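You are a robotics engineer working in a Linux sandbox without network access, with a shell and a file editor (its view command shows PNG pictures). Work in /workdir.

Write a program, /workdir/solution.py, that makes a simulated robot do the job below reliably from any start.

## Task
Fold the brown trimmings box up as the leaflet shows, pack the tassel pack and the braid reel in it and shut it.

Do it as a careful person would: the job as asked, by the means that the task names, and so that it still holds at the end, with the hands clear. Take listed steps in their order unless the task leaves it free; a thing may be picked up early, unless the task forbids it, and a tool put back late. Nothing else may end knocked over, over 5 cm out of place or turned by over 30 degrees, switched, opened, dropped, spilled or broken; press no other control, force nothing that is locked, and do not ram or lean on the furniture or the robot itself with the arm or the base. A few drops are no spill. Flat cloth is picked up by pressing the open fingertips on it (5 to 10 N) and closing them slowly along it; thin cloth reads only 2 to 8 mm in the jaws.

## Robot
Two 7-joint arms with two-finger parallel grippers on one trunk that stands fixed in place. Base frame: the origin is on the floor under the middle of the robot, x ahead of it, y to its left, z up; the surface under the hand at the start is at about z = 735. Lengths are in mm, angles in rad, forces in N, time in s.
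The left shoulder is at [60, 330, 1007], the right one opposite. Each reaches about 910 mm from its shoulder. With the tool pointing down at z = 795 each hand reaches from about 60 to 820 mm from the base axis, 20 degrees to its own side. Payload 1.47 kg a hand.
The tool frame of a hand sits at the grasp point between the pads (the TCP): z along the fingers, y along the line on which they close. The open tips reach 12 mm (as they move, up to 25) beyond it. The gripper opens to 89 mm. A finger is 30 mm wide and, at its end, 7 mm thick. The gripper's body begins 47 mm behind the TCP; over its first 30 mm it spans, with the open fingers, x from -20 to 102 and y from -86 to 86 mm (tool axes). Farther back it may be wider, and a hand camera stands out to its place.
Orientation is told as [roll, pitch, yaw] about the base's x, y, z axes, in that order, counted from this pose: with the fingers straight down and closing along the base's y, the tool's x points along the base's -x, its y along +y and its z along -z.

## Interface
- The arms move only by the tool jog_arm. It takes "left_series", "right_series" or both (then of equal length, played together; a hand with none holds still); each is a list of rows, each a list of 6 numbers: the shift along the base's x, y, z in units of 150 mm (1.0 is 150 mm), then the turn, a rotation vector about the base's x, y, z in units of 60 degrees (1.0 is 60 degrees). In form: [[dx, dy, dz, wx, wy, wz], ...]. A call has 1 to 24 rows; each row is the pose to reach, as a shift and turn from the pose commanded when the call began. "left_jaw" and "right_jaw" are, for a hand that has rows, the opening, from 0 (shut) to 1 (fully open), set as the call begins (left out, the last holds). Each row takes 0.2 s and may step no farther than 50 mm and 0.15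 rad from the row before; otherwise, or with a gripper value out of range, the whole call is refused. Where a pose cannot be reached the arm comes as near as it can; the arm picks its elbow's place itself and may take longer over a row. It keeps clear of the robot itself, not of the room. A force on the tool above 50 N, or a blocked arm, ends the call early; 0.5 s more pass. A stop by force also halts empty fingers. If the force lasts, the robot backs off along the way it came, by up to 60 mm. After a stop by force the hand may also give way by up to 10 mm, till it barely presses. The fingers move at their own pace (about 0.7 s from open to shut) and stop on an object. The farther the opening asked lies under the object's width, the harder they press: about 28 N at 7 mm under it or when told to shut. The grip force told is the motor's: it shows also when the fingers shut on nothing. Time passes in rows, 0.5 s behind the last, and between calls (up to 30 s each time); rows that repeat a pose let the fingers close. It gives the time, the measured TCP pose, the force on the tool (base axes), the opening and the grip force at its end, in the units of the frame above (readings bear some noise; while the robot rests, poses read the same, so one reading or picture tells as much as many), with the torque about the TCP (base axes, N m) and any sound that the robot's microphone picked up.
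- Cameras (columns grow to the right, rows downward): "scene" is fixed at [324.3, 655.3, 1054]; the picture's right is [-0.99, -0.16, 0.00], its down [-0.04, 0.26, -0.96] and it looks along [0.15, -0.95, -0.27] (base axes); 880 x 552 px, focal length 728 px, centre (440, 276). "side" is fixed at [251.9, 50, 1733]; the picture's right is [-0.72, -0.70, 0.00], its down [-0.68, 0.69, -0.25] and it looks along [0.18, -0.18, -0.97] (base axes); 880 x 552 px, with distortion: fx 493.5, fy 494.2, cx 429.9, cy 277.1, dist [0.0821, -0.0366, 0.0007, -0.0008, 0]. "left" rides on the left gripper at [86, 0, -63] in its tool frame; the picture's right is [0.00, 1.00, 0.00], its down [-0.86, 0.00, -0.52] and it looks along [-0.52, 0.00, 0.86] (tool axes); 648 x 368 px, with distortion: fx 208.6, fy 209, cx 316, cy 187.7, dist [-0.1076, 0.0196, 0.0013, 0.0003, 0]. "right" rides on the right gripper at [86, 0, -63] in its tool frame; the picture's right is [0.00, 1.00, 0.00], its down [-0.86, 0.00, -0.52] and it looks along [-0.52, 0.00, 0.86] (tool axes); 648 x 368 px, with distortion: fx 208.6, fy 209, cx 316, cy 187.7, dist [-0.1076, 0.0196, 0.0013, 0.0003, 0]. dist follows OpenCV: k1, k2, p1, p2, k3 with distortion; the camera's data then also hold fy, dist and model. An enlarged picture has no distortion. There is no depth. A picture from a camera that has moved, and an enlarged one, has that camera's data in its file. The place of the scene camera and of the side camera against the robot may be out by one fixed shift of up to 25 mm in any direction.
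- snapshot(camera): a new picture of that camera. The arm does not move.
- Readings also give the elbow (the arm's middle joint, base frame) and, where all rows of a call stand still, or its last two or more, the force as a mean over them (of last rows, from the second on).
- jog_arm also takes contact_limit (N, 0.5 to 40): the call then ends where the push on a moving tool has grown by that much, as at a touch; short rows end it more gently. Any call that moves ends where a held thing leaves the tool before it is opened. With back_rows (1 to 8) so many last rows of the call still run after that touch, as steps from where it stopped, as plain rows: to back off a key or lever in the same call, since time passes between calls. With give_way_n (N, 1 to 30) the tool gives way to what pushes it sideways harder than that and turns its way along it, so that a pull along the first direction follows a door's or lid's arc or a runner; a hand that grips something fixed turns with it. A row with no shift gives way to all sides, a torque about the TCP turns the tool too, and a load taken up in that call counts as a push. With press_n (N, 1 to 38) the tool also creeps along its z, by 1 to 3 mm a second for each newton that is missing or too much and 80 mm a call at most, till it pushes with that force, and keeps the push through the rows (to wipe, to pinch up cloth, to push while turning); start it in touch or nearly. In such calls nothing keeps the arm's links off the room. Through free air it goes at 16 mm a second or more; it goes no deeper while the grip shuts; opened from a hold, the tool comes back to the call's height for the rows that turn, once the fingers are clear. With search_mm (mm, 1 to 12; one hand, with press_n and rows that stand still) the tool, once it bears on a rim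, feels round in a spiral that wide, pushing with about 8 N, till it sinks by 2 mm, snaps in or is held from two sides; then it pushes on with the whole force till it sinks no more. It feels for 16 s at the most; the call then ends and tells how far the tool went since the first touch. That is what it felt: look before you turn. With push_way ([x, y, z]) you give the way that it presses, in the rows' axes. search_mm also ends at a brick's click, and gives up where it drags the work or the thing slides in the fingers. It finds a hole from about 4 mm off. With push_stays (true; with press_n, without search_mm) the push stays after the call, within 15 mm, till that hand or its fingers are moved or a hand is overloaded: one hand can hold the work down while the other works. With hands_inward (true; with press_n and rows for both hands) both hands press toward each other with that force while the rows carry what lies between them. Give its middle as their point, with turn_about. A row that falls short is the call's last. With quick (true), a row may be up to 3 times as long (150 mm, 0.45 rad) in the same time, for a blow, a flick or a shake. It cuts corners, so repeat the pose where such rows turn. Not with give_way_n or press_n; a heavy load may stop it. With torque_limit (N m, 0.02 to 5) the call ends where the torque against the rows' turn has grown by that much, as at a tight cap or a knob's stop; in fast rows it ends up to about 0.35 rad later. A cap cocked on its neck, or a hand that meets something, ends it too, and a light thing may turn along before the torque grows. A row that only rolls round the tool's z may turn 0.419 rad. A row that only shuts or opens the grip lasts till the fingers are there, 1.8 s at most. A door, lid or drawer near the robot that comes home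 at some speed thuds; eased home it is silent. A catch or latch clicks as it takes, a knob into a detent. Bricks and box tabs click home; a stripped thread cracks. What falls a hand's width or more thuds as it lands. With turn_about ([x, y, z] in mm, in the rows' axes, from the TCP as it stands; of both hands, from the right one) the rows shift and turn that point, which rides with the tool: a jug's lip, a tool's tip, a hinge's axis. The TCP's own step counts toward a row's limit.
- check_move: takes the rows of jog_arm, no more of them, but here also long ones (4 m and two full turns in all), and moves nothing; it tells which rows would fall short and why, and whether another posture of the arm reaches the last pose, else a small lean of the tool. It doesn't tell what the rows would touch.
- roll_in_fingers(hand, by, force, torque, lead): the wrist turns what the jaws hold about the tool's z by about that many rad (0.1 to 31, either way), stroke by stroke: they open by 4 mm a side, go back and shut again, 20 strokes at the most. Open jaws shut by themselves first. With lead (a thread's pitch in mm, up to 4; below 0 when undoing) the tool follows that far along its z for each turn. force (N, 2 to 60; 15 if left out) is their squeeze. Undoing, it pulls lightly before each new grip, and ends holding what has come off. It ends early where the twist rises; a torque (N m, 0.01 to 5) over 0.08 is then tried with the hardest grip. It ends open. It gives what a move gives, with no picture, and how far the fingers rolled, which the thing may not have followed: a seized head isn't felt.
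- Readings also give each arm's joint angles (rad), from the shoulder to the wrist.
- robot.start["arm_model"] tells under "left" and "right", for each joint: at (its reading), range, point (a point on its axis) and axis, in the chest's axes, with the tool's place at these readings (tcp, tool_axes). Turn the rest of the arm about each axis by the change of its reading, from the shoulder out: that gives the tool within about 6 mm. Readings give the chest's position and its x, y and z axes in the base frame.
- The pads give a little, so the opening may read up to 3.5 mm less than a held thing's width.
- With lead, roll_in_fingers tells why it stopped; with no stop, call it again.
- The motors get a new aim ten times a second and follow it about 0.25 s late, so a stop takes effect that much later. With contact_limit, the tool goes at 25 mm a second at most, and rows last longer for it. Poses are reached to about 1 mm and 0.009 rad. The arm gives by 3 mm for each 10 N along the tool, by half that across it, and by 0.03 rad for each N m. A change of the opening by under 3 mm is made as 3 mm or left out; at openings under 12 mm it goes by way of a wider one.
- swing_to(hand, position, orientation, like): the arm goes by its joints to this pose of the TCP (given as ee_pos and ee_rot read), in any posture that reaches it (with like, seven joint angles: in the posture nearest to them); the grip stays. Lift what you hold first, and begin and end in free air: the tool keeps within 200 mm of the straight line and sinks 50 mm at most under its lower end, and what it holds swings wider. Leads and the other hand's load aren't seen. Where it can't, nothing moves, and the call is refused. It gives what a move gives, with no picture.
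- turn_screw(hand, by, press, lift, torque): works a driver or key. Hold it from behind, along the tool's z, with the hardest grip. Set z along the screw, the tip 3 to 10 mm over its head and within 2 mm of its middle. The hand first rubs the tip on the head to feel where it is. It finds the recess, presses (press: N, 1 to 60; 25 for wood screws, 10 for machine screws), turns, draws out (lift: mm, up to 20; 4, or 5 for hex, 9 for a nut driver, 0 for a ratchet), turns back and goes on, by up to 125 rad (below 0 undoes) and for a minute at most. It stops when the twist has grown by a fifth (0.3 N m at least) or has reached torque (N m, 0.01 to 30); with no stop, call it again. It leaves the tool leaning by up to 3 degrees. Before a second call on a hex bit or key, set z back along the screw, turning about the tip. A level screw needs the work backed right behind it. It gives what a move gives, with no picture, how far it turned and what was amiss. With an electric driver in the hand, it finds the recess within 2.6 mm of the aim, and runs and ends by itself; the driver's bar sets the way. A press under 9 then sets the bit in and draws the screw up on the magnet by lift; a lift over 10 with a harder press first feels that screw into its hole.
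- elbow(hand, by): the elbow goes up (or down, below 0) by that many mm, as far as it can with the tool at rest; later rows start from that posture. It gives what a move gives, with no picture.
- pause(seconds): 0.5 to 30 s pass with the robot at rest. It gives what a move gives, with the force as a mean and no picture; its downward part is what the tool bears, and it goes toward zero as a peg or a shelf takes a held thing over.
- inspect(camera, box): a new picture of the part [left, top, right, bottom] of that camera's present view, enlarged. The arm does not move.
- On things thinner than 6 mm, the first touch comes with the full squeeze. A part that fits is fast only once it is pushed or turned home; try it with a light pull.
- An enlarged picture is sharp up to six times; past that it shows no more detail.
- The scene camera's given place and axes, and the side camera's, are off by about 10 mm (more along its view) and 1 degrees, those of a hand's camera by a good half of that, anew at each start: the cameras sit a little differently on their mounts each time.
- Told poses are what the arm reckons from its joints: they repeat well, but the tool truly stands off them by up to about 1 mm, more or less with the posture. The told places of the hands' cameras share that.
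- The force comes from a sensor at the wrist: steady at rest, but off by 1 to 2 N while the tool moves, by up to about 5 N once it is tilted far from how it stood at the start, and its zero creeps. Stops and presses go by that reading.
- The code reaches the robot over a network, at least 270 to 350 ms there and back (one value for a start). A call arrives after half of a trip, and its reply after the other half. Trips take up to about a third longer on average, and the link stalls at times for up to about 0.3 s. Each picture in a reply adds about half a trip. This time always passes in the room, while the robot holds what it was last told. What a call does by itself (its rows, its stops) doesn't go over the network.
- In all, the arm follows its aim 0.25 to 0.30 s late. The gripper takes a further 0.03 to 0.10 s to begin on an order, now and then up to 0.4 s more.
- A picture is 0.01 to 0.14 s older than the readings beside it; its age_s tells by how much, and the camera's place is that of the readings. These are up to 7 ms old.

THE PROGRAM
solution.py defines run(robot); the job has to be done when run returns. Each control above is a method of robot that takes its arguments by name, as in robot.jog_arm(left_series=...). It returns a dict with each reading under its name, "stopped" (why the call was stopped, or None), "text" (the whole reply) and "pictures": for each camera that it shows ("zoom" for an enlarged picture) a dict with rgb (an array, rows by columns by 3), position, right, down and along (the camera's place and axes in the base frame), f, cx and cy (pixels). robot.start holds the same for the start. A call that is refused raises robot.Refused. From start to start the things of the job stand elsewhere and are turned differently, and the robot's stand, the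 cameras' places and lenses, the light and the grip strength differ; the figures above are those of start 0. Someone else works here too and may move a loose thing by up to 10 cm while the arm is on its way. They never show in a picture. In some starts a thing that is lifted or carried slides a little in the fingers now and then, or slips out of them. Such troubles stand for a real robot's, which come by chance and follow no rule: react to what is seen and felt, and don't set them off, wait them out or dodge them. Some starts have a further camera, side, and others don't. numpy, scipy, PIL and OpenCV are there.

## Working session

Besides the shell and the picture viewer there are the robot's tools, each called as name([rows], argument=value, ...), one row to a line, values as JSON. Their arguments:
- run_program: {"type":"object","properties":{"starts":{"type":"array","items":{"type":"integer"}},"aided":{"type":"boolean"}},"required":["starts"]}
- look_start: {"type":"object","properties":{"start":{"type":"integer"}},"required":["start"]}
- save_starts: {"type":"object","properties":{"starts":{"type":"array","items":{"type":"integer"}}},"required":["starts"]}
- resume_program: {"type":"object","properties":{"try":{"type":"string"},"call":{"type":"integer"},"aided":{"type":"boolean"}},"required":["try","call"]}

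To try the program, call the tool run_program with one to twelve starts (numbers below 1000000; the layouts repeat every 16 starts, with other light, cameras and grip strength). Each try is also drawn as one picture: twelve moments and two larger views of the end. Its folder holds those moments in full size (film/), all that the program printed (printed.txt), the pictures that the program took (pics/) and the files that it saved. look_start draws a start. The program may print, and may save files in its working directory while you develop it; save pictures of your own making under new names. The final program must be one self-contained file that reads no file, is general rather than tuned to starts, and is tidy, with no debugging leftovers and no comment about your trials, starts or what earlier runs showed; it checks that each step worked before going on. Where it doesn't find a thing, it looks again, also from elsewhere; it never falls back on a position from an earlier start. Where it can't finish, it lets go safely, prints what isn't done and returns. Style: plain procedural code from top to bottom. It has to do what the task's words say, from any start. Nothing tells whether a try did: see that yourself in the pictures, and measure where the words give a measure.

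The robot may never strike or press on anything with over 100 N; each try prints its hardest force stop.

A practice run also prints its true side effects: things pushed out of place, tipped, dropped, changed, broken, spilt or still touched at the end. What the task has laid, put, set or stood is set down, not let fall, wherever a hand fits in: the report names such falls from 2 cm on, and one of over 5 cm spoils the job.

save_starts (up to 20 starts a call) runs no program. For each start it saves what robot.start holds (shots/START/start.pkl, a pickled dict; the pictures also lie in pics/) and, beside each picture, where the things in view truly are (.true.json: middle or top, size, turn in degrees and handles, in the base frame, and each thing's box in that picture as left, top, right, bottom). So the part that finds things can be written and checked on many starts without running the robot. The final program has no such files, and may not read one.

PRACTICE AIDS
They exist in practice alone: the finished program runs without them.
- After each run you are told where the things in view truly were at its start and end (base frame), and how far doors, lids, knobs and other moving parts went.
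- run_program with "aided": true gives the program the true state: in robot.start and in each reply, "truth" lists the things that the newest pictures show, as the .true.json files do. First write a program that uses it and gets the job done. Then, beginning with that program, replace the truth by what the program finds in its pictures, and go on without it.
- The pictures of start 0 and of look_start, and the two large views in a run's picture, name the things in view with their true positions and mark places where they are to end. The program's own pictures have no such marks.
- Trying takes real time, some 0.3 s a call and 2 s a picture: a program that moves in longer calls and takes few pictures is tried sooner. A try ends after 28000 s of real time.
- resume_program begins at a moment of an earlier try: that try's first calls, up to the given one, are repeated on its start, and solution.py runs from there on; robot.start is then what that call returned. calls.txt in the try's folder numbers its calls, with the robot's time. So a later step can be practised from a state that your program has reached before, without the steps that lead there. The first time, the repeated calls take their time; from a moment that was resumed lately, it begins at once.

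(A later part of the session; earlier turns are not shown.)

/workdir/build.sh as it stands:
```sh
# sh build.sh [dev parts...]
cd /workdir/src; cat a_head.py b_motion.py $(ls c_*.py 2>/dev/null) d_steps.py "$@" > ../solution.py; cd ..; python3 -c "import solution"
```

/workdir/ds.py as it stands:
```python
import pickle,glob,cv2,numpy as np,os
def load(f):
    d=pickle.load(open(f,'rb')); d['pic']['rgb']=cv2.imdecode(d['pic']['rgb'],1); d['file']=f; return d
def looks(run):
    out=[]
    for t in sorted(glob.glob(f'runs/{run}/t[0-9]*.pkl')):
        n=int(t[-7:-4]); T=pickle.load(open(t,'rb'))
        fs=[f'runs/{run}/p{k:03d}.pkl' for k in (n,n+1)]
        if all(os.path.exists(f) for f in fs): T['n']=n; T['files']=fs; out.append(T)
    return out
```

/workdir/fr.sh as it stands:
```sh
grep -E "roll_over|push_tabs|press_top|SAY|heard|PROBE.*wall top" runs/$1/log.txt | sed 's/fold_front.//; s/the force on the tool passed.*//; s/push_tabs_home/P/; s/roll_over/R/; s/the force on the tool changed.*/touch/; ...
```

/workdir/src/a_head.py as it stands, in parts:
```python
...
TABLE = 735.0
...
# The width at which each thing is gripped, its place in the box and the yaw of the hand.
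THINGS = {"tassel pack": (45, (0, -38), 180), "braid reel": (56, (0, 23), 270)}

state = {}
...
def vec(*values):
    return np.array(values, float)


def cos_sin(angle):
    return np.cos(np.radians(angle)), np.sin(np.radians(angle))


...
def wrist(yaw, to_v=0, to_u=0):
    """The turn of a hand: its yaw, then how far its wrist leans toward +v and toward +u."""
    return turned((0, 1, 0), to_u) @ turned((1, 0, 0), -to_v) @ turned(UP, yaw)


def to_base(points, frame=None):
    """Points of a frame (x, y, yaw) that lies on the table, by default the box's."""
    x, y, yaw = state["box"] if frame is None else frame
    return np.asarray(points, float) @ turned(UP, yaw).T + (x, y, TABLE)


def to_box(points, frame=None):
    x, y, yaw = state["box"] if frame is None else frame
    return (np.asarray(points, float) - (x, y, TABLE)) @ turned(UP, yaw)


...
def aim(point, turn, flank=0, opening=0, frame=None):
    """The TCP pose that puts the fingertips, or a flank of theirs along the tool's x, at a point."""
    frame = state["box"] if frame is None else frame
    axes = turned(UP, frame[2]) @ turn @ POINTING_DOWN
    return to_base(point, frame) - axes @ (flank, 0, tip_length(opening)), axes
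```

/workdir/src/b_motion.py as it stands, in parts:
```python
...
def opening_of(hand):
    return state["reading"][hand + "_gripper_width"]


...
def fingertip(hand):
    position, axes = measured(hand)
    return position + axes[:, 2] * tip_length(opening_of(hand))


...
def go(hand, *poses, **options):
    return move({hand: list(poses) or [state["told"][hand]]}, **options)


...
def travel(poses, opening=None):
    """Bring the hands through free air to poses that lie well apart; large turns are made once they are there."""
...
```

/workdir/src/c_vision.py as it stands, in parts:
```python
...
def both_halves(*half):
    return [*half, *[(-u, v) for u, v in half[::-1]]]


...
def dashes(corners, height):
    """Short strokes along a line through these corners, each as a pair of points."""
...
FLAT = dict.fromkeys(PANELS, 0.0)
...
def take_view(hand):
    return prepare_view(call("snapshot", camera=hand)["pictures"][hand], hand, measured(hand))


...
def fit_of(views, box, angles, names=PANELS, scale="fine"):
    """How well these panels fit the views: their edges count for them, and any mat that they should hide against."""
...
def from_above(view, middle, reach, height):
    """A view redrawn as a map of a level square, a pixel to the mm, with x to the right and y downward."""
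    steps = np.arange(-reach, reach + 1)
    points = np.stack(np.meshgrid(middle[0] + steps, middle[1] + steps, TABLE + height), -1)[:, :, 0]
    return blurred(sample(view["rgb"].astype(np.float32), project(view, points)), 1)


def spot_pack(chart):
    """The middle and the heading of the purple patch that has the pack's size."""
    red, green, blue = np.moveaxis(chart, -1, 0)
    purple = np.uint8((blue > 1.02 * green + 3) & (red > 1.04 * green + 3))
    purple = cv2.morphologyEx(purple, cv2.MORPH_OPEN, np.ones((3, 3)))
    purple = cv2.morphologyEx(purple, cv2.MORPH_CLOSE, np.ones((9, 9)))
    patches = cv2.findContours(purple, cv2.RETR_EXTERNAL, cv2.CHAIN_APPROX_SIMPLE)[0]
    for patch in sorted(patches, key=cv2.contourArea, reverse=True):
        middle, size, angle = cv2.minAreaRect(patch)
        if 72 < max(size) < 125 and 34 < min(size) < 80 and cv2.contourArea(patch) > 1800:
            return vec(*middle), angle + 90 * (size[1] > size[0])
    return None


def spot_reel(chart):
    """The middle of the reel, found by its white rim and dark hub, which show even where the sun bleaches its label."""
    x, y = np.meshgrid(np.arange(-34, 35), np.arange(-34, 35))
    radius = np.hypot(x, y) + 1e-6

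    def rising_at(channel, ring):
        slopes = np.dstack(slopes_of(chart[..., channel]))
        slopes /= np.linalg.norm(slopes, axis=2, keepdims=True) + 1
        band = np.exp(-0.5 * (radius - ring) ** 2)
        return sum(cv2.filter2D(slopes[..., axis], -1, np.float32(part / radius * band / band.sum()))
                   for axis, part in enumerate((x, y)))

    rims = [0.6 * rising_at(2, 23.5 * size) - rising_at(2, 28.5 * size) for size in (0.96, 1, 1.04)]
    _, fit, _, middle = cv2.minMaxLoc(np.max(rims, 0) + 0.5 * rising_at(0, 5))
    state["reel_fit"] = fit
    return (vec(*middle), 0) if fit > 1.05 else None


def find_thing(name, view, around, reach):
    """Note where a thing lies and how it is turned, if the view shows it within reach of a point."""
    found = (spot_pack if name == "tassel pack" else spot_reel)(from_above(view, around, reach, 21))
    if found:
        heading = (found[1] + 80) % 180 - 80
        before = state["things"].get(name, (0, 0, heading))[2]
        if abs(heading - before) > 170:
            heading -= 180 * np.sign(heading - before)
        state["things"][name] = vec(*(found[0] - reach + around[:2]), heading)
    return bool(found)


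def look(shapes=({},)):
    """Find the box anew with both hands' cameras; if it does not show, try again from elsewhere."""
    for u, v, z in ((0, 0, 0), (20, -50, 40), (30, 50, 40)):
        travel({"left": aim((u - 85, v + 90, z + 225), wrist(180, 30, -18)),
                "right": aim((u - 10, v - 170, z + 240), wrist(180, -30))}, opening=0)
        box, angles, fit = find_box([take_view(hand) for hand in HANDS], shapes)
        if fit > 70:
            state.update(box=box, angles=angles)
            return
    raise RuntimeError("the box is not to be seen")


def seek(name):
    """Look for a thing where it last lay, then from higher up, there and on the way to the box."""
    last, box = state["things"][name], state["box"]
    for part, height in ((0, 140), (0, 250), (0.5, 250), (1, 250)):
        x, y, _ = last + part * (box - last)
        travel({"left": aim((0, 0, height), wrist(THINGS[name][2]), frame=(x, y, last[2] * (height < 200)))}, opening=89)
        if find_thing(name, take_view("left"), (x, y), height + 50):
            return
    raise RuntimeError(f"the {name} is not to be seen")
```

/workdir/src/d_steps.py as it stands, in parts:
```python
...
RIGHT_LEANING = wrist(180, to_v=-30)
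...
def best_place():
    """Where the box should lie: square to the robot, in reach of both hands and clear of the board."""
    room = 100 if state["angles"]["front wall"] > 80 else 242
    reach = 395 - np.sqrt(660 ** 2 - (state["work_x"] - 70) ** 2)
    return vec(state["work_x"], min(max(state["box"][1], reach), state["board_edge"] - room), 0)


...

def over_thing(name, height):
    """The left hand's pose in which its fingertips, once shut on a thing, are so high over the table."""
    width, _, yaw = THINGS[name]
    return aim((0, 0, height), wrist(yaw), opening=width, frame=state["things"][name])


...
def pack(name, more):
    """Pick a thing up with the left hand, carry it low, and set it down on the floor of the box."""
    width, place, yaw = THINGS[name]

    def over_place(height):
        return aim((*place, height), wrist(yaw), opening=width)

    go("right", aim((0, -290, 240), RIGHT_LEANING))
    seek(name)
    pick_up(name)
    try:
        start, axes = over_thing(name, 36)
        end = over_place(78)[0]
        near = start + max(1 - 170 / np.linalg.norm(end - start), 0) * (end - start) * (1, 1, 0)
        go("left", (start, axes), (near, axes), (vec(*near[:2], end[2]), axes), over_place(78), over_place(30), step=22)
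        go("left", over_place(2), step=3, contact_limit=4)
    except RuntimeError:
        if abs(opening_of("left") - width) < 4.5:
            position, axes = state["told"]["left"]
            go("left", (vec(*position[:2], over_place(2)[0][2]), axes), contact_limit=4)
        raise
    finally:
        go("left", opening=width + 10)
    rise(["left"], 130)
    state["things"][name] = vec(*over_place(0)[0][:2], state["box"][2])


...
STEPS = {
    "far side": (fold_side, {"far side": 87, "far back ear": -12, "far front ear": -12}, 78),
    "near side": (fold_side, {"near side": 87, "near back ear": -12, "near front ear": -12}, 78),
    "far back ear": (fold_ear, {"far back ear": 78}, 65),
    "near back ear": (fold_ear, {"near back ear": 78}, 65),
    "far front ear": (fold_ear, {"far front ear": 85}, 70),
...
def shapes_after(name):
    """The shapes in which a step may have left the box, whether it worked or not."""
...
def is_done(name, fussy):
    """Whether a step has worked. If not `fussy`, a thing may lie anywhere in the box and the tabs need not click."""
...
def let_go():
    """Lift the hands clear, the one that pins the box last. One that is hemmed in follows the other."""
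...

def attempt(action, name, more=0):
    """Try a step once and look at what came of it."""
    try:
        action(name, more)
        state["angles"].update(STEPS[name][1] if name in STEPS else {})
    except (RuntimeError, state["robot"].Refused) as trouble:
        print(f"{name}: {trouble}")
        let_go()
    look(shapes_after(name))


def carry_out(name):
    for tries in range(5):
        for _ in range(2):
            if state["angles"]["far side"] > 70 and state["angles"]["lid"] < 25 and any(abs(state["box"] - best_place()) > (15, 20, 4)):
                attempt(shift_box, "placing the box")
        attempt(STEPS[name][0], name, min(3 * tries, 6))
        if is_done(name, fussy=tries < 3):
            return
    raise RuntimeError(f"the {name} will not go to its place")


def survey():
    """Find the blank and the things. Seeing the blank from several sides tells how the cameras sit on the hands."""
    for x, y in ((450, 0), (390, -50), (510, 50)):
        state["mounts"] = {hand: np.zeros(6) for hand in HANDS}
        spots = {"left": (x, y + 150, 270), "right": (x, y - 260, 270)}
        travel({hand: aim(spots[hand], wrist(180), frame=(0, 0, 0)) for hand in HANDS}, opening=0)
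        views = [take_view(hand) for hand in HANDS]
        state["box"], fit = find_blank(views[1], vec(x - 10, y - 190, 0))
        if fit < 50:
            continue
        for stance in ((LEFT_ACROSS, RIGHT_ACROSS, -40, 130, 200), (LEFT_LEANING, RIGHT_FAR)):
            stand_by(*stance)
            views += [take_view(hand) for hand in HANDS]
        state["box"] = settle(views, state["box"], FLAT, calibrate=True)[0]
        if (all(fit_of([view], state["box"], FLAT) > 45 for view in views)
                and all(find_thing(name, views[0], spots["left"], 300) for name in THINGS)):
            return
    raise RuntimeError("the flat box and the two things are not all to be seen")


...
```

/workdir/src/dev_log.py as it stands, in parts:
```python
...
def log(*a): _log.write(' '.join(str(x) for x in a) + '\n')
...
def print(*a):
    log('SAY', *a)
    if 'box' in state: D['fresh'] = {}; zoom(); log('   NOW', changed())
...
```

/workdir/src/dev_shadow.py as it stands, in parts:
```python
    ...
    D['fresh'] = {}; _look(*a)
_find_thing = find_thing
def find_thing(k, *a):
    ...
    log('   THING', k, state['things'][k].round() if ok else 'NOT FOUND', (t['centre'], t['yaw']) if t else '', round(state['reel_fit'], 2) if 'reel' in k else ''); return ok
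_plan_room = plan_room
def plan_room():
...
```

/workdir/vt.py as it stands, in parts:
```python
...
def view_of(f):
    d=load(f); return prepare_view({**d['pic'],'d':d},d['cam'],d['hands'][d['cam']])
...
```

View /workdir/v/a.png

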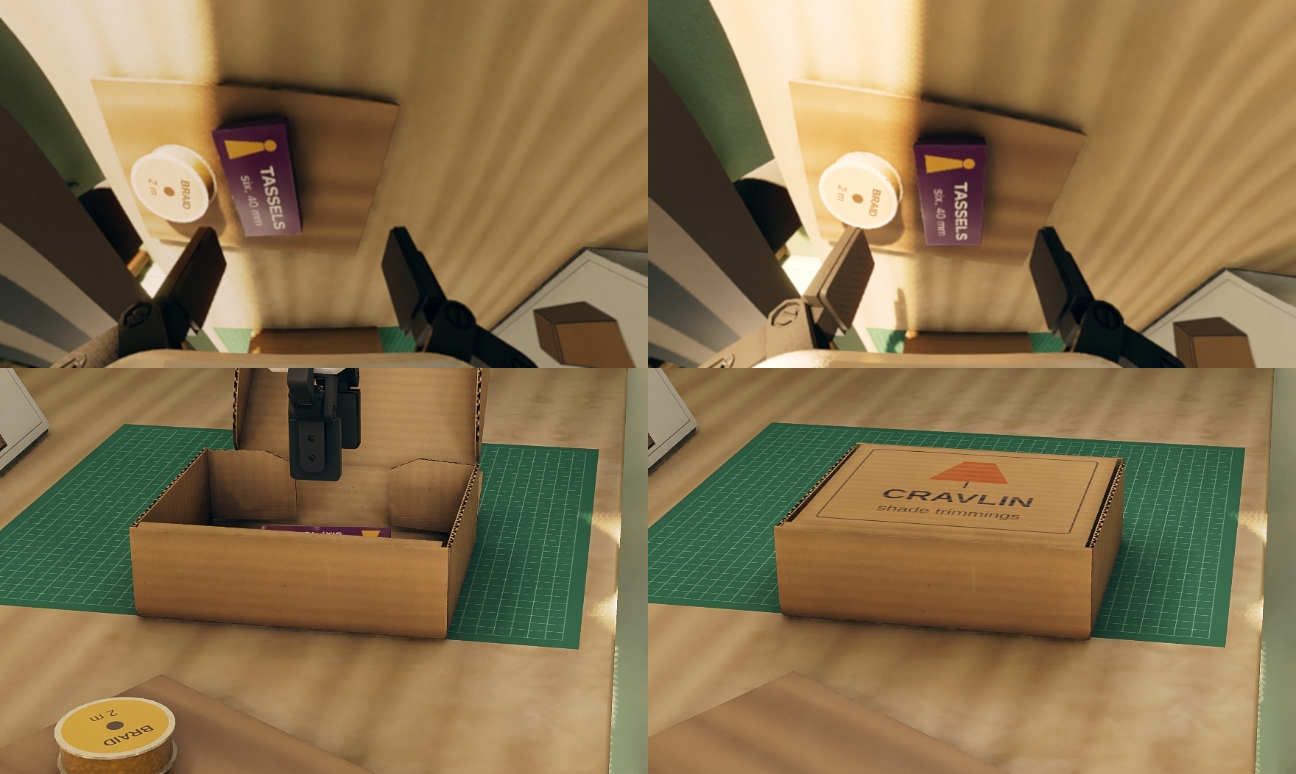

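View /workdir/runs/040_start105/film.png

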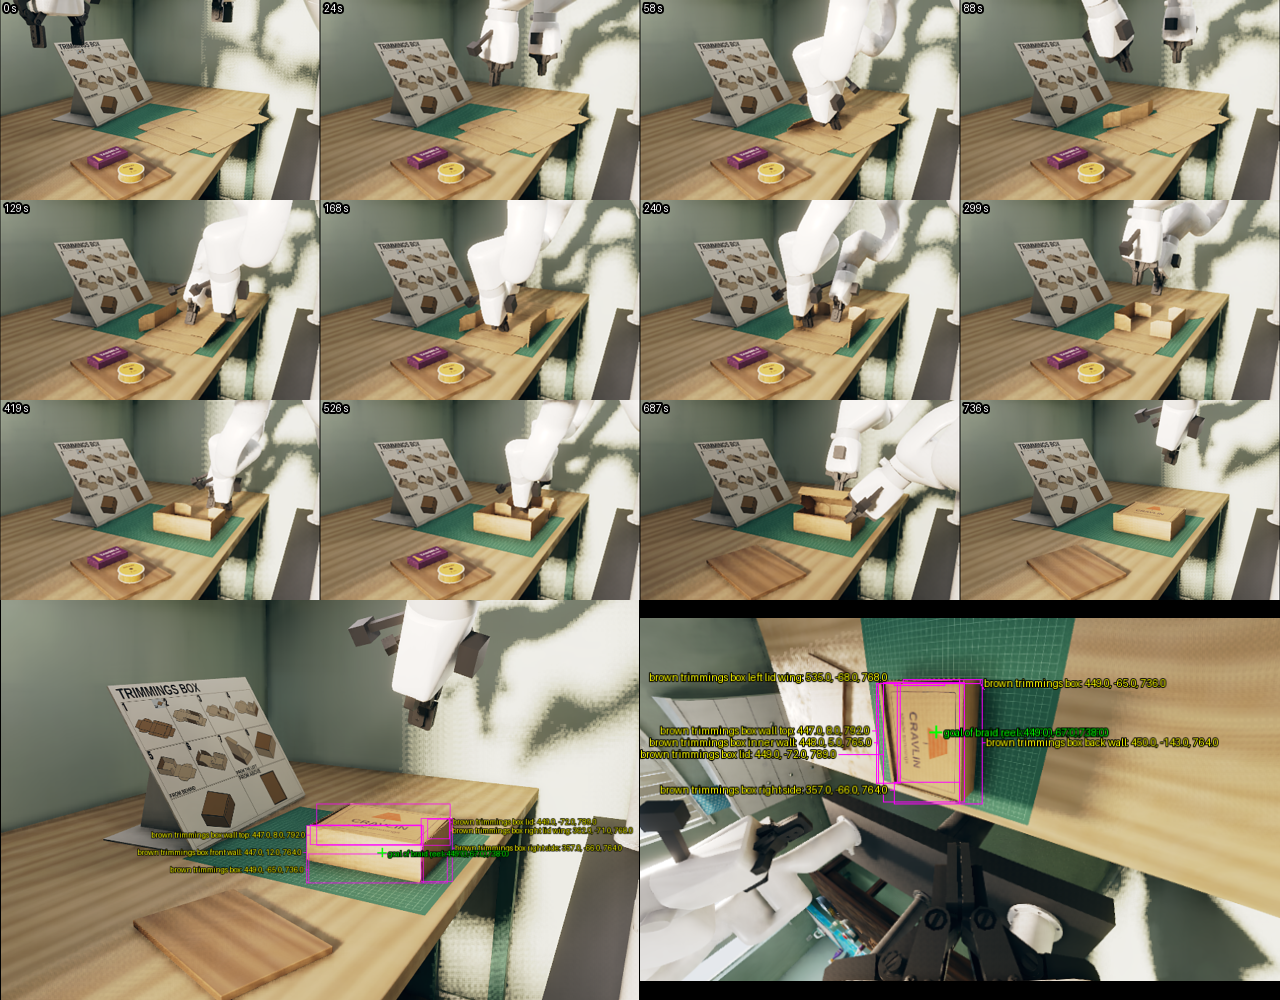

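```bash
cd /workdir && python3 - <<'EOF'
import json,glob
seen=set()
for f in sorted(glob.glob('shots/*/pics/*scene*.true.json')):
    d=json.load(open(f)); d=d if isinstance(d,list) else d.get('things',d)
    for t in d:
        if t['name'] in ('tassel pack','braid reel','trimmings board'):
            seen.add((t['name'],str(t.get('size'))))
print(seen)
EOF
for d in runs/040_* runs/036_*; do grep -E "THING" $d/log.txt | sed 's/ *THING//;s/tassel //;s/braid //;s/(.*)//;s/  */ /g;s/\. / /g' | tr -d '\n' | cut -c1-330; echo; done; sed -n '/^\[292\]/,/^\[308\]/p' runs/040_start112/log.txt | sed 's/the force on the tool changed.*/touch/' | cut -c1-120
```

```text
{('tassel pack', '[85.0, 45.0, 16.0]'), ('braid reel', '[56.0, 56.0, 17.0]'), ('trimmings board', '[140.0, 200.0, 9.0]')}
 pack [427 203 28.]  reel [390 293 0.] 1.78 pack [426 203 27.]  pack [426 202 28.]  pack [ 422 -150 0.]  reel [393 292 0.] 1.89 reel [417 218 0.] 1.36 reel [424 198 0.] 1.87 reel [424 197 0.] 1.85 reel [416 -84 0.] 1.91

 pack [402 252 -19.]  reel [359 168 0.] 1.78 pack [401 253 -19.]  pack [401 253 -19.]  pack [ 388 -185 0.]  reel [368 175 0.] 1.82 reel [367 172 0.] 1.7 reel [ 385 -121 0.] 1.89

 pack [373 192 -56.]  reel [456 239 0.] 1.89 pack [372 193 -56.]  pack [372 193 -56.]  pack [ 437 -190 2.]  reel [456 236 0.] 1.92 reel [456 234 0.] 1.75 reel [ 435 -125 0.] 1.9

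 pack [473 203 90.]  reel [377 216 0.] 1.64 pack [472 203 89.]  pack NOT FOUND  pack [444 215 93.]  pack [444 216 93.]  pack [444 215 94.]  pack [444 215 94.]  pack [444 216 94.]  pack [444 215 93.]  pack [444 215 93.]  pack [445 216 94.]  pack [444 215 94.]  pack [444 215 94.]  pack [444 216 94.]  pack [444 215 93.]  pack [444 

 pack [473 209 64.]  reel [390 262 0.] 1.65 pack [472 209 63.]  pack [472 209 64.]  pack [ 411 -183 1.]  reel [395 258 0.] 1.8 reel [396 256 0.] 1.77 reel [ 406 -115 0.] 1.85

 pack [523 255 76.]  reel [432 291 0.] 1.83 pack [523 256 76.]  pack [523 256 76.]  pack [ 454 -106 1.]  reel [433 287 0.] 1.87 reel [433 285 0.] 1.81 reel [450 -41 0.] 1.9

 pack [445 173 65.]  reel [526 124 0.] 1.93 pack [444 173 65.]  pack [444 173 65.]  pack NOT FOUND  pack NOT FOUND  pack [ 484 -132 8.]  pack [ 485 -136 8.]  pack [ 486 -136 8.]  pack [ 484 -157 0.]  reel [526 122 0.] 1.92 reel [526 120 0.] 1.9 reel [485 -92 0.] 1.89

 pack [501 97 68.]  reel [415 141 0.] 1.93 pack [501 98 68.]  pack [501 97 68.]  pack [ 464 -178 1.]  reel [418 140 0.] 1.94 reel [418 138 0.] 1.84 reel [ 461 -112 0.] 1.89

 pack [428 203 27.]  reel [391 294 0.] 1.68

 pack [470 202 88.]  reel [373 215 0.] 1.79 pack [470 202 90.]  pack [471 202 88.]  pack [ 478 -157 0.]  reel [378 213 0.] 1.84 reel [378 211 0.] 1.73 reel [475 -90 0.] 1.79

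 pack [461 309 28.]  reel [496 223 0.] 1.94 pack [461 309 28.]  pack [461 309 28.]  pack [ 443 -150 0.]  reel [497 220 0.] 1.94 reel [497 219 0.] 1.86 reel [440 -80 0.] 1.91

 pack [442 131 -45.]  reel [514 192 0.] 1.85 pack [440 132 -45.]  pack [440 132 -45.]  pack [ 418 -203 0.]  reel [514 190 0.] 1.89 reel [515 188 0.] 1.79 reel [ 418 -137 0.] 1.87

 pack [486 221 -26.]  reel [535 304 0.] 1.83 pack [486 221 -25.]  pack [487 220 -25.]  pack [ 484 -148 0.]  reel [536 299 0.] 1.9 reel [536 298 0.] 1.81 reel [482 -84 0.] 1.86

 pack [341 115 -20.]  reel [381 202 0.] 1.74 pack [340 115 -19.]  pack [340 115 -20.]  pack [ 404 -213 0.]  reel [383 199 0.] 1.78 reel [383 197 0.] 1.75 reel [ 402 -148 0.] 1.93

[292] 651s attempt/pack: R[-0.5,-290.6,240.1] F[1,-1,-1] 
[293] 654s seek/travel: L[-0.8,-11.0,152.5] F[0,0,0] w88.8 
   THING tassel pack [ 485. -136.    8.]  
[295] 656s pick_up/travel: L[-0.5,-14.8,151.0] F[0,0,0] w88.8 
[296] 658s pack/pick_up: L[-0.7,-15.3,66.1] F[0,0,0] w88.8 
   THING tassel pack [ 486. -136.    8.]  
[298] 659s pack/pick_up: L[0.6,-15.3,43.9] F[0,0,0] w58.8 
[299] 661s pack/pick_up: L[0.9,-15.5,23.2] F[0,0,0] w58.8 
[300] 664s pack/pick_up: L[0.8,-15.7,9.0] F[0,0,0] w58.8 
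[301] 665s pack/pick_up: L[0.8,-15.7,5.2] F[0,0,0] w58.8 
[302] 666s pack/pick_up: L[0.8,-15.8,3.0] F[0,0,0] w44.4 
[303] 669s attempt/pack: L[0.4,-37.8,30.4] F[0,0,0] w44.4 
[304] 672s attempt/pack: L[0.4,-37.9,3.1] F[0,-1,1] w44.4 
[305] 673s attempt/pack: L[0.1,-37.7,3.2] F[0,0,0] w55.2 
[306] 675s pack/rise: L[-0.1,-37.4,129.1] F[1,0,0] w55.2 
[307] 678s look/travel: L[-84.6,89.5,225.6] F[0,-1,1] R[-10.3,-169.9,240.5] F[0,-1,-1] 
   LOOK 308 [ 485.1 -120.6    0.1] fit 237 cpu 1 back wall=39
[310] 682s seek/travel: L[0.7,-38.8,153.1] F[1,0,1] w88.8 
   THING tassel pack [ 484. -157.    0.]  
[312] 684s attempt/pack: R[0.0,-290.2,240.1] F[1,-1,-1] 
[313] 686s seek/travel: L[40.4,245.3,151.7] F[0,0,0] w88.8 
[314] 689s travel/swing swing_to: L[41.4,243.6,152.5] F[0,0,0] w88.8 
   THING braid reel [526. 122.   0.]  1.92
[316] 691s pick_up/travel: L[40.7,242.4,149.5] F[0,0,0] w88.8 
[317] 693s pack/pick_up: L[41.6,242.6,64.3] F[0,0,0] w88.8 
   THING braid reel [526. 120.   0.]  1.9
[319] 694s pack/pick_up: L[41.4,240.6,50.0] F[0,0,0] w84.0 
[320] 696s pack/pick_up: L[41.3,240.4,28.8] F[0,0,0] w84.0 
[321] 699s pack/pick_up: L[41.1,240.5,14.6] F[0,0,0] w84.0 
[322] 700s pack/pick_up: L[41.2,240.5,10.3] F[0,0,0] w84.0 
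[323] 702s pack/pick_up: L[44.2,239.0,9.3] F[0,-1,9] w55.7 
[324] 706s attempt/pack: L[0.2,23.3,30.1] F[0,0,0] w55.7 
[325] 710s attempt/pack: L[-0.0,22.7,3.0] F[0,-1,0] w55.7 stopped in row 10 (left hand): touch
[326] 711s attempt/pack: L[-0.2,22.8,5.2] F[0,-1,0] w66.5 
[327] 713s pack/rise: L[-0.5,23.6,129.4] F[0,0,0] w66.5 
[328] 715s look/travel: L[-91.3,101.8,220.5] F[0,0,0] R[-10.3,-170.4,240.2] F[0,-1,-1] 
[329] 719s travel/swing swing_to: L[-84.1,89.7,224.6] F[0,-1,1] 
   LOOK 330 [ 484.9 -120.3    0.1] fit 239 cpu 1 back wall=39
[332] 722s seek/travel: L[3.9,15.7,154.6] F[0,-1,1] w88.8 
[333] 727s travel/swing swing_to: L[0.6,23.1,151.8] F[0,0,0] w88.8 
   THING braid reel [485. -92.   0.]  1.89
[335] 730s stand_by/travel: L[-0.5,79.8,225.2] F[0,0,0] R[-1.2,-287.9,229.2] F[0,-1,-1] 
[336] 733s travel/swing swing_to: R[-0.3,-299.4,224.7] F[1,-1,-1] 
[337] 736s attempt/shut_lid: L[-80.5,79.8,125.1] F[0,-1,-1] R[-20.3,-300.2,160.0] F[1,-1,-1] 
[338] 738s shut_lid/hold_down: L[-80.0,79.8,66.1] F[0,-1,0] 
[339] 740s hold_down/bear_down: L[-81.1,80.7,59.2] F[-2,-1,22] 
[340] 744s attempt/shut_lid: L[-81.1,81.3,59.3] F[-1,-1,19] R[-20.5,-3.8,109.5] F[1,-2,0] 
[341] 746s shut_lid/rise: L[-82.8,81.7,68.8] F[0,-1,0] 
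[342] 749s attempt/shut_lid: L[0.3,76.5,134.5] F[0,0,0] 
[343] 750s attempt/shut_lid: L[0.8,79.4,117.7] F[1,0,1] 
[344] 753s attempt/shut_lid: R[0.5,-92.9,9.4] F[1,-2,0] 
[345] 755s attempt/shut_lid: L[1.4,73.3,81.5] F[0,4,2] R[-0.2,-93.8,9.5] F[1,-5,0] 
[346] 757s attempt/shut_lid: L[1.6,76.7,59.6] F[1,3,2] R[-0.2,-93.9,9.5] F[0,-5,0] 
[347] 763s attempt/shut_lid pause: L[1.3,76.7,59.3] F[0,3,1] R[-0.2,-93.9,9.5] F[0,-5,0] 
[348] 765s attempt/shut_lid: L[0.4,40.5,115.7] F[0,0,0] 
[349] 767s attempt/shut_lid: L[0.8,40.3,58.0] F[0,0,1] 
[350] 776s attempt/shut_lid pause: 
[351] 777s attempt/shut_lid: R[-0.1,-111.4,9.7] F[1,-1,-1] 
[352] 779s shut_lid/rise: L[1.2,40.8,150.9] F[0,0,0] R[-0.2,-111.1,150.0] F[1,-1,-1] 
[353] 781s look/travel: L[-90.5,98.2,222.0] F[0,0,0] R[-9.8,-182.3,237.2] F[1,-1,-1] 
[354] 784s travel/swing swing_to: L[-85.1,90.1,224.8] F[0,-1,2] 
[355] 788s travel/swing swing_to: R[-10.2,-169.7,240.4] F[1,-1,-1] 
   LOOK 356 [ 483.9 -117.2   -0.4] fit 202 cpu 4 back wall=88 lid=93 flap=86
SAY The box is folded, packed and shut.
   NOW 
real seconds 1419
```

```bash
cd /workdir && python3 - <<'EOF'
s = open('src/a_head.py').read()
s = s.replace('{"tassel pack": (45, (0, -38), 180), "braid reel": (56, (0, 23), 270)}', '{"tassel pack": (45, (-20, -38), 180), "braid reel": (56, (24, 22), 270)}')
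open('src/a_head.py', 'w').write(s)

s = open('src/c_vision.py').read()
a = s.index('def find_thing'); b = s.index('def look(')
s = s[:a] + '''def find_things(view, around, reach):
    """Note where the things lie that a view shows within reach of a point, and tell their names."""
    chart = from_above(view, around, reach, 21)
    found = {name: place for name, place in zip(THINGS, (spot_pack(chart), spot_reel(chart))) if place}
    for name, (middle, heading) in found.items():
        heading = (heading + 80) % 180 - 80
        before = state["things"].get(name, (0, 0, heading))[2]
        if abs(heading - before) > 170:
            heading -= 180 * np.sign(heading - before)
        state["things"][name] = vec(*(middle - reach + around[:2]), heading)
    return list(found)


''' + s[b:]
s = s.replace('if find_thing(name, take_view("left"), (x, y), height + 50):', 'if name in find_things(take_view("left"), (x, y), height + 50):')
open('src/c_vision.py', 'w').write(s)

s = open('src/d_steps.py').read()
a = s.index('def over_thing'); b = s.index('    try:\n        start, axes = over_thing')
s = s[:a] + '''OUTLINES = {
    "tassel pack": dashes([*both_halves((42.5, -22.5), (42.5, 22.5)), (42.5, -22.5)], 0),
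    "braid reel": vec(*[(28 * c, 28 * s, 0) for c, s in zip(*cos_sin(np.arange(0, 360, 8)))]),
    "box": dashes([*both_halves((90, -73), (90, 72)), (90, -73)], 0),
}


def over_thing(name, height):
    """The left hand's pose in which its fingertips, once shut on a thing, are so high over the table."""
    width, _, yaw = THINGS[name]
    return aim((0, 0, height), wrist(yaw), opening=width, frame=state["things"][name])


def place_in_box(name):
    return to_box((*state["things"][name][:2], TABLE))[:2]


def is_inside(name):
    return all(abs(place_in_box(name)) < (75, 60))


def finger_room(name, turn=0):
    """The play that the other thing and the box's walls leave a finger beside a thing, with the hand turned so."""
    width, _, yaw = THINGS[name]
    room = 28
    for other, frame in {**state["things"], "box": state["box"]}.items():
        if other != name:
            across, along, _ = abs(to_box(to_base(OUTLINES[other], frame), state["things"][name] + (0, 0, yaw + turn))).T
            room = min(room, along[across < 19].min(initial=200) - width / 2 - (22 if other == "box" else 11))
    return room


def close_in(name):
    """Bring the left hand down over a thing till a look from close by shows it where it was expected."""
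    for _ in range(4):
        seek(name)
        travel({"left": over_thing(name, 140)})
        go("left", over_thing(name, 55))
        aimed_at = state["things"][name]
        if name in find_things(take_view("left"), aimed_at, 125) and all(abs(state["things"][name] - aimed_at) < 15):
            return
    raise RuntimeError("it does not lie still")


def take_hold(name):
    """Feel the way down on either side of a thing and grip it low. The reel is gripped where there is most room."""
    width = THINGS[name][0]
    if name == "braid reel":
        state["things"][name][2] = max((0, -30, 30, -60, 60, -90), key=lambda turn: finger_room(name, turn))
    opening = width + max(finger_room(name), 10)
    go("left", over_thing(name, 56), opening=opening, wait=2)
    touched = (go("left", over_thing(name, 21), contact_limit=5)["stopped"]
               or go("left", over_thing(name, 5), contact_limit=4, step=1.5)["stopped"])
    if touched and fingertip("left")[2] > TABLE + 13:
        raise RuntimeError("the fingers came down on something")
    go("left", opening=width - 8)
    if abs(opening_of("left") - width) > 4.5:
        go("left", opening=opening)
        raise RuntimeError("the fingers did not get hold of it")


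def pack(name, more):
    """Pick a thing up with the left hand, carry it low, and set it down on the floor of the box."""
    width, place, yaw = THINGS[name]

    def over_place(height):
        return aim((*place, height), wrist(yaw), opening=width)

    go("right", aim((0, -290, 240), RIGHT_LEANING))
    close_in(name)
    if name == "tassel pack" and finger_room(name) < 11 + 2 * more and not any(map(is_inside, THINGS)):
        # The reel lies too close for a finger to pass between the two, so it goes in first.
        pack("braid reel", more)
        close_in(name)
    take_hold(name)
''' + s[b:]
s = s.replace('''        if (all(fit_of([view], state["box"], FLAT) > 45 for view in views)
                and all(find_thing(name, views[0], spots["left"], 300) for name in THINGS)):
''', '''        things = find_things(views[0], spots["left"], 300)
        if things == list(THINGS) and all(fit_of([view], state["box"], FLAT) > 45 for view in views):
''')
a = s.index('def attempt('); b = s.index('def survey')
s = s[:a] + '''def attempt(action, name, more=0):
    """Try a step once and look at what came of it. Tell whether it went without trouble."""
    smooth = True
    try:
        action(name, more)
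        state["angles"].update(STEPS[name][1] if name in STEPS else {})
    except (RuntimeError, state["robot"].Refused) as trouble:
        print(f"{name}: {trouble}")
        smooth = False
        let_go()
    look(shapes_after(name))
    return smooth


def carry_out(name):
    """Do a step until it has worked. A thing that has fallen into the box is taken up and set down again."""
    for tries in range(5):
        for _ in range(2):
            movable = state["angles"]["far side"] > 70 and state["angles"]["lid"] < 25
            if movable and any(abs(state["box"] - best_place()) > (15, 20, 4)):
                attempt(shift_box, "placing the box")
        fussy = tries < 3
        smooth = attempt(STEPS[name][0], name, min(3 * tries, 6))
        if is_done(name, fussy) and (smooth or not fussy or name not in THINGS):
            return
    raise RuntimeError(f"the {name} will not go to its place")


''' + s[b:]
open('src/d_steps.py', 'w').write(s)

s = open('src/dev_shadow.py').read()
a = s.index('_find_thing ='); b = s.index('_plan_room =')
s = s[:a] + '''_find_things = find_things
def find_things(*a):
    ok = _find_things(*a)
    log('   THING', *[(k[-4:], state['things'][k].round().astype(int).tolist()) for k in ok], round(state['reel_fit'], 2)); return ok
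''' + s[b:]
open('src/dev_shadow.py', 'w').write(s)
EOF
sh build.sh; cat vt.py | head -40; cat t4.py | head -40
```

```text
import os; os.environ['OMP_NUM_THREADS']='1'; os.environ['OPENBLAS_NUM_THREADS']='1'
from ds import *; from mont import mont
import time,sys
cv2.setNumThreads(1); np.set_printoptions(suppress=True,precision=1,linewidth=200)
exec(''.join(open('src/'+f).read() for f in ('a_head.py','b_motion.py','c_vision.py')))
RUNS=[r[5:] for r in sorted(glob.glob('runs/0[23]*')) if os.path.exists(r+'/t004.pkl') and r[5:8]!='030']
def reset(): state['mounts']={h:np.zeros(6) for h in HANDS}
def view_of(f):
    d=load(f); return prepare_view({**d['pic'],'d':d},d['cam'],d['hands'][d['cam']])
def overlay(v,box,ang,names=None,S=2):
    im=cv2.resize(v['rgb'][...,::-1].copy(),None,fx=S,fy=S,interpolation=cv2.INTER_CUBIC)
    for p in project(v,to_base(in_place(edges_in_sight(v,box,ang,names or PANELS),folded(ang))[:,0],box)):
        x,y=int(round((p.real+.5)*S-.5)),int(round((p.imag+.5)*S-.5))
        if 0<=x<im.shape[1] and 0<=y<im.shape[0]: im[y,x]=(255,255,0)
    return im
FLAT=dict.fromkeys(PANELS,0.)
from vt import *
M=pickle.load(open('mounts.pkl','rb')); state['things']={}; R=[]; N=[]
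for r in RUNS:
    if r[:3]<sys.argv[1] or r not in M: continue
    state['mounts']=M[r]
    for f in sorted(glob.glob(f'runs/{r}/p[0-9]*.pkl')):
        d=pickle.load(open(f,'rb'))
        if d['cam']=='left' and (f.endswith('p004.pkl') or d['who'][0] in('pick_up','pack')):
            v=view_of(f); T=d['truth']; tcp=d['hands']['left'][0]
            ks=sorted([k for k in THINGS if k in T],key=lambda k:np.hypot(*(tcp-T[k]['centre'])[:2]))
            for k in ks if f.endswith('p004.pkl') else ks[:1]:
                c=vec(*T[k]['centre']); ok=find_thing(k,v,c+(40,30,0))
                e=state['things'][k]-(*c[:2],T[k]['yaw']) if ok else vec(99,99,0); e[2]=(e[2]+90)%180-90 if 'tas' in k else 0
                R.append((k,f,e,state.get('reel_fit')))
                if abs(e).max()>5: print(k,f[5:],e,state.get('reel_fit'))
                if 'reel' in k: find_thing(k,v,c+(0,-220,0)); N.append(state['reel_fit'])
for k in THINGS:
    E=np.array([x[2] for x in R if x[0]==k and x[2][0]<99]); print(k,len(E),E.mean(0),E.std(0))
np.set_printoptions(precision=2); print(np.sort([x[3] for x in R if 'reel' in x[0]])[:8],np.sort(N)[-8:])
```

```bash
cd /workdir && python3 - <<'EOF'
s = open('src/d_steps.py').read()
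s = s.replace('''is taken up and set down again."""
''', '''is taken up and set down again."""
    if name in THINGS and is_inside(name) and is_done(name, fussy=True):
        return
''')
open('src/d_steps.py', 'w').write(s)
EOF
cat > t5.py <<'EOF'
from vt import *
for r in sys.argv[1:]:
    state['mounts']=pickle.load(open(sorted(glob.glob(f'runs/{r}/t[0-9]*.pkl'))[0],'rb'))['mounts']; state['things']={}; s=r[-4:]+':'
    for f in sorted(glob.glob(f'runs/{r}/p[0-9]*.pkl'))[:60]:
        d=pickle.load(open(f,'rb'))
        if d['who'][0] in('pick_up','seek','close_in'):
            v=view_of(f); tcp=d['hands']['left'][0]; h=tcp[2]-TABLE-22
            ok=find_things(v,tcp,125 if h<80 else int(h+50))
            s+=f" |{h:.0f} "+' '.join(k[-4]+str(state['things'][k][:2].round().astype(int)) for k in ok)+('' if 'braid reel' in ok else f" ({state['reel_fit']:.1f})")
    print(s[:420])
EOF
python3 t5.py 040_start100 040_start103 040_start104 040_start112 036_start61
python3 - <<'EOF'
from vt import *
r='040_start103'; state['mounts']=pickle.load(open(sorted(glob.glob(f'runs/{r}/t[0-9]*.pkl'))[0],'rb'))['mounts']
v=view_of(f'runs/{r}/p251.pkl'); c=from_above(v,v['d']['hands']['left'][0],125,21); red,green,blue=np.moveaxis(c,-1,0)
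p=(blue > 1.02 * green + 3) & (red > 1.04 * green + 3)
cv2.imwrite('v/a.png',cv2.resize(np.hstack([c[...,::-1],np.dstack([p*255]*3)]).astype(np.uint8),None,fx=2,fy=2)); print(c[110:170:12,85].round(), c[110:170:12,113].round())
EOF
```

```text
t100: |142 p[426 203] r[389 292] |57 p[426 202] r[389 293] |143 p[ 422 -150] (0.6) |142 r[393 292] |54 r[418 218] |142 r[425 198] |54 r[424 196] |142 p[ 420 -146] r[417 -84]
t103: |142 p[471 203] r[375 214] |55 r[374 212] |142 p[444 215] r[375 213] |56 p[444 216] r[375 212] |142 p[444 215] r[376 214] |142 p[444 215] r[376 213] |58 p[444 216] r[376 212] |142 p[444 215] r[376 213] |142 p[444 215] r[376 213] |56 p[444 216] r[375 212] |142 p[444 215] r[377 213] |142 p[444 215] r[377 213] |56 p[444 216] r[376 212] |142 p[444 215] r[377 213] |142 p[444 215] r[377 214] |56 p[444 216] r[376 212]
t104: |142 p[472 209] r[388 261] |57 p[472 209] r[386 260] |143 p[ 411 -183] (0.5) |143 r[395 258] |54 r[396 256] |142 p[ 409 -176] r[ 407 -115]
t112: |142 p[444 173] r[527 121] |56 p[444 173] r[528 118] |142 r[527 121] |252 r[526 124] |253 p[ 484 -132] r[526 126] |143 p[ 485 -136] (0.7) |56 p[ 486 -136] (0.5) |143 p[ 484 -157] (0.7) |143 r[525 122] |54 r[525 120] |142 p[ 482 -153] r[484 -91]
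rt61: |144 p[340 115] r[381 204] |56 p[340 115] r[381 205] |142 p[ 404 -212] (0.6) |142 r[383 200] |54 r[384 197] |142 p[ 401 -207] r[ 402 -148]
[[153. 121. 110.]
 [147. 115. 106.]
 [122.  86.  84.]
 [ 90.  51.  61.]
 [ 93.  47.  42.]] [[111.  74.  75.]
 [ 91.  55.  61.]
 [ 74.  39.  51.]
 [ 64.  29.  45.]
 [ 56.  20.  40.]]
```

View /workdir/v/a.png

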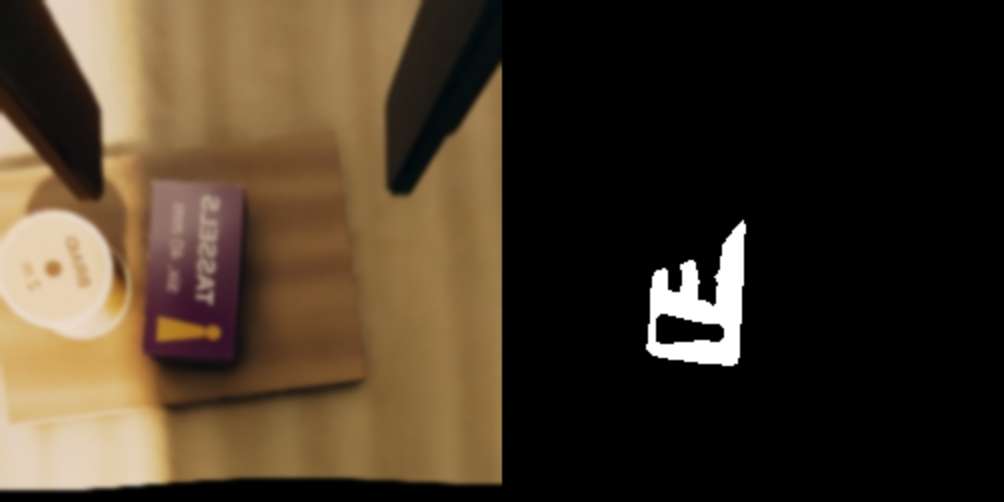

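```bash
cd /workdir && cp src/c_vision.py /tmp/c_old.py && python3 - <<'EOF'
s = open('src/c_vision.py').read()
a = s.index('def spot_pack'); b = s.index('def spot_reel')
s = s[:a] + '''def spot_pack(chart):
    """The middle and the heading of the purple patch that comes nearest to the pack's size. Glare may pale it."""
    red, green, blue = np.moveaxis(chart + 15, -1, 0)
    purple = red * blue / green ** 2
    best, least_misfit = None, 40
    for level in (1.4, 1.25, 1.15, 1.08, 1.02):
        mask = cv2.morphologyEx(np.uint8(purple > level), cv2.MORPH_OPEN, np.ones((3, 3)))
        mask = cv2.morphologyEx(mask, cv2.MORPH_CLOSE, np.ones((7, 7)))
        for patch in cv2.findContours(mask, cv2.RETR_EXTERNAL, cv2.CHAIN_APPROX_SIMPLE)[0]:
            middle, size, angle = cv2.minAreaRect(patch)
            excess = np.sort(size) - (46, 86)
            misfit = np.maximum(excess, -2.5 * excess).sum()
            if misfit < least_misfit and (cv2.fillPoly(np.zeros_like(mask), [patch], 1) * (purple > 1.25)).sum() > 500:
                best, least_misfit = (vec(*middle), angle + 90 * (size[1] > size[0])), misfit
    return best


''' + s[b:]
open('src/c_vision.py', 'w').write(s)
EOF
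cat > t4.py <<'EOF'
from vt import *
src=open('/tmp/c_old.py').read(); exec(src[src.index('def spot_pack'):src.index('def spot_reel')].replace('spot_pack','old_pack'))
M=pickle.load(open('mounts.pkl','rb')); E=[]; n=0
for r in sorted(x[5:] for x in glob.glob('runs/0[3-9]*')):
    ts=sorted(glob.glob(f'runs/{r}/t[0-9]*.pkl'))
    if not ts: continue
    state['mounts']=pickle.load(open(ts[0],'rb')).get('mounts') or M.get(r)
    if not state['mounts']: continue
    for k,f in enumerate(sorted(glob.glob(f'runs/{r}/p[0-9]*.pkl'))):
        d=pickle.load(open(f,'rb'))
        if d['cam']=='left' and (k==0 or d['who'][0] in('pick_up','pack','seek','close_in')):
            v=view_of(f); tcp=d['hands']['left'][0]; h=tcp[2]-TABLE-22; R=125 if h<80 else min(int(h+50),300); n+=1
            c=from_above(v,tcp,R,21); a,b=old_pack(c),spot_pack(c); T=d['truth'].get('tassel pack')
            P=lambda x: None if not x else np.r_[x[0]-R+tcp[:2],(x[1]+80)%180-80].round()
            if bool(a)!=bool(b) or (a and abs(P(a)-P(b)).max()>3): print(f[5:],round(h),P(a),P(b),T and T['centre'])
            if T and b: e=P(b)-(*T['centre'][:2],T['yaw']); e[2]=(e[2]+90)%180-90; E.append(e)
print(n,len(E),np.mean(E,0),np.std(E,0),np.abs(E).max(0))
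EOF
python3 t4.py; ls shots | wc -l
```

```text
033_start46/p293.pkl 142 None [ 516. -130.    0.] [516.0, -163.0, 746.0]
040_start103/p251.pkl 55 None [444. 215.  94.] None
040_start112/p289.pkl 252 None [ 482. -111.    0.] None
183 81 [ 0.1  0.4 -0.1] [1.3 4.2 0.6] [ 5. 33.  1.]
16
```

```bash
cd /workdir && python3 - <<'EOF'
from vt import *
M=pickle.load(open('mounts.pkl','rb')); out=[]
for r,n,R in (('033_start46',293,192),('040_start112',289,300)):
    state['mounts']=pickle.load(open(sorted(glob.glob(f'runs/{r}/t[0-9]*.pkl'))[0],'rb')).get('mounts') or M[r]
    v=view_of(f'runs/{r}/p{n}.pkl'); c=from_above(v,v['d']['hands']['left'][0],R,21); red,green,blue=np.moveaxis(c+15,-1,0)
    p=np.clip((red*blue/green**2-1)*600,0,255); im=np.ascontiguousarray(c[...,::-1]); cv2.circle(im,tuple(np.int32(spot_pack(c)[0])),4,(255,255,0),-1)
    out.append(cv2.resize(np.hstack([im,np.dstack([p]*3)]).astype(np.uint8),(640,320)))
cv2.imwrite('v/a.png',np.hstack(out))
EOF
```

```text
(no output)
```

View /workdir/v/a.png

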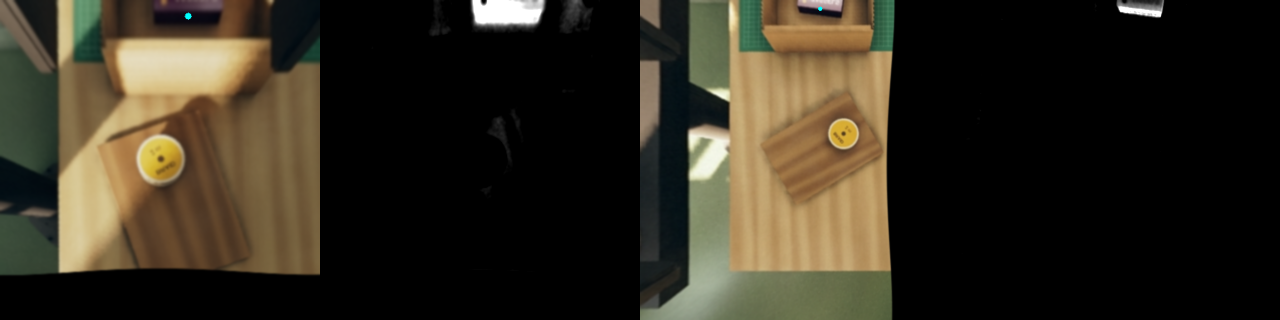

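```bash
cd /workdir && python3 - <<'EOF'
s = open('src/c_vision.py').read()
s = s.replace('''            if misfit < least_misfit and (cv2.fillPoly(np.zeros_like(mask), [patch], 1) * (purple > 1.25)).sum() > 500:
                best,''', '''            whole = 0 < patch.min() and patch.max() < len(chart) - 1
            if whole and misfit < least_misfit and cv2.fillPoly(0 * mask, [patch], 1)[purple > 1.25].sum() > 500:
                best,''')
open('src/c_vision.py', 'w').write(s)
EOF
python3 t4.py; sh build.sh dev_log.py dev_shadow.py
```

```text
040_start103/p251.pkl 55 None [444. 215.  94.] None
183 80 [ 0.1 -0.1 -0.1] [1.3 2.1 0.6] [5. 5. 1.]
```

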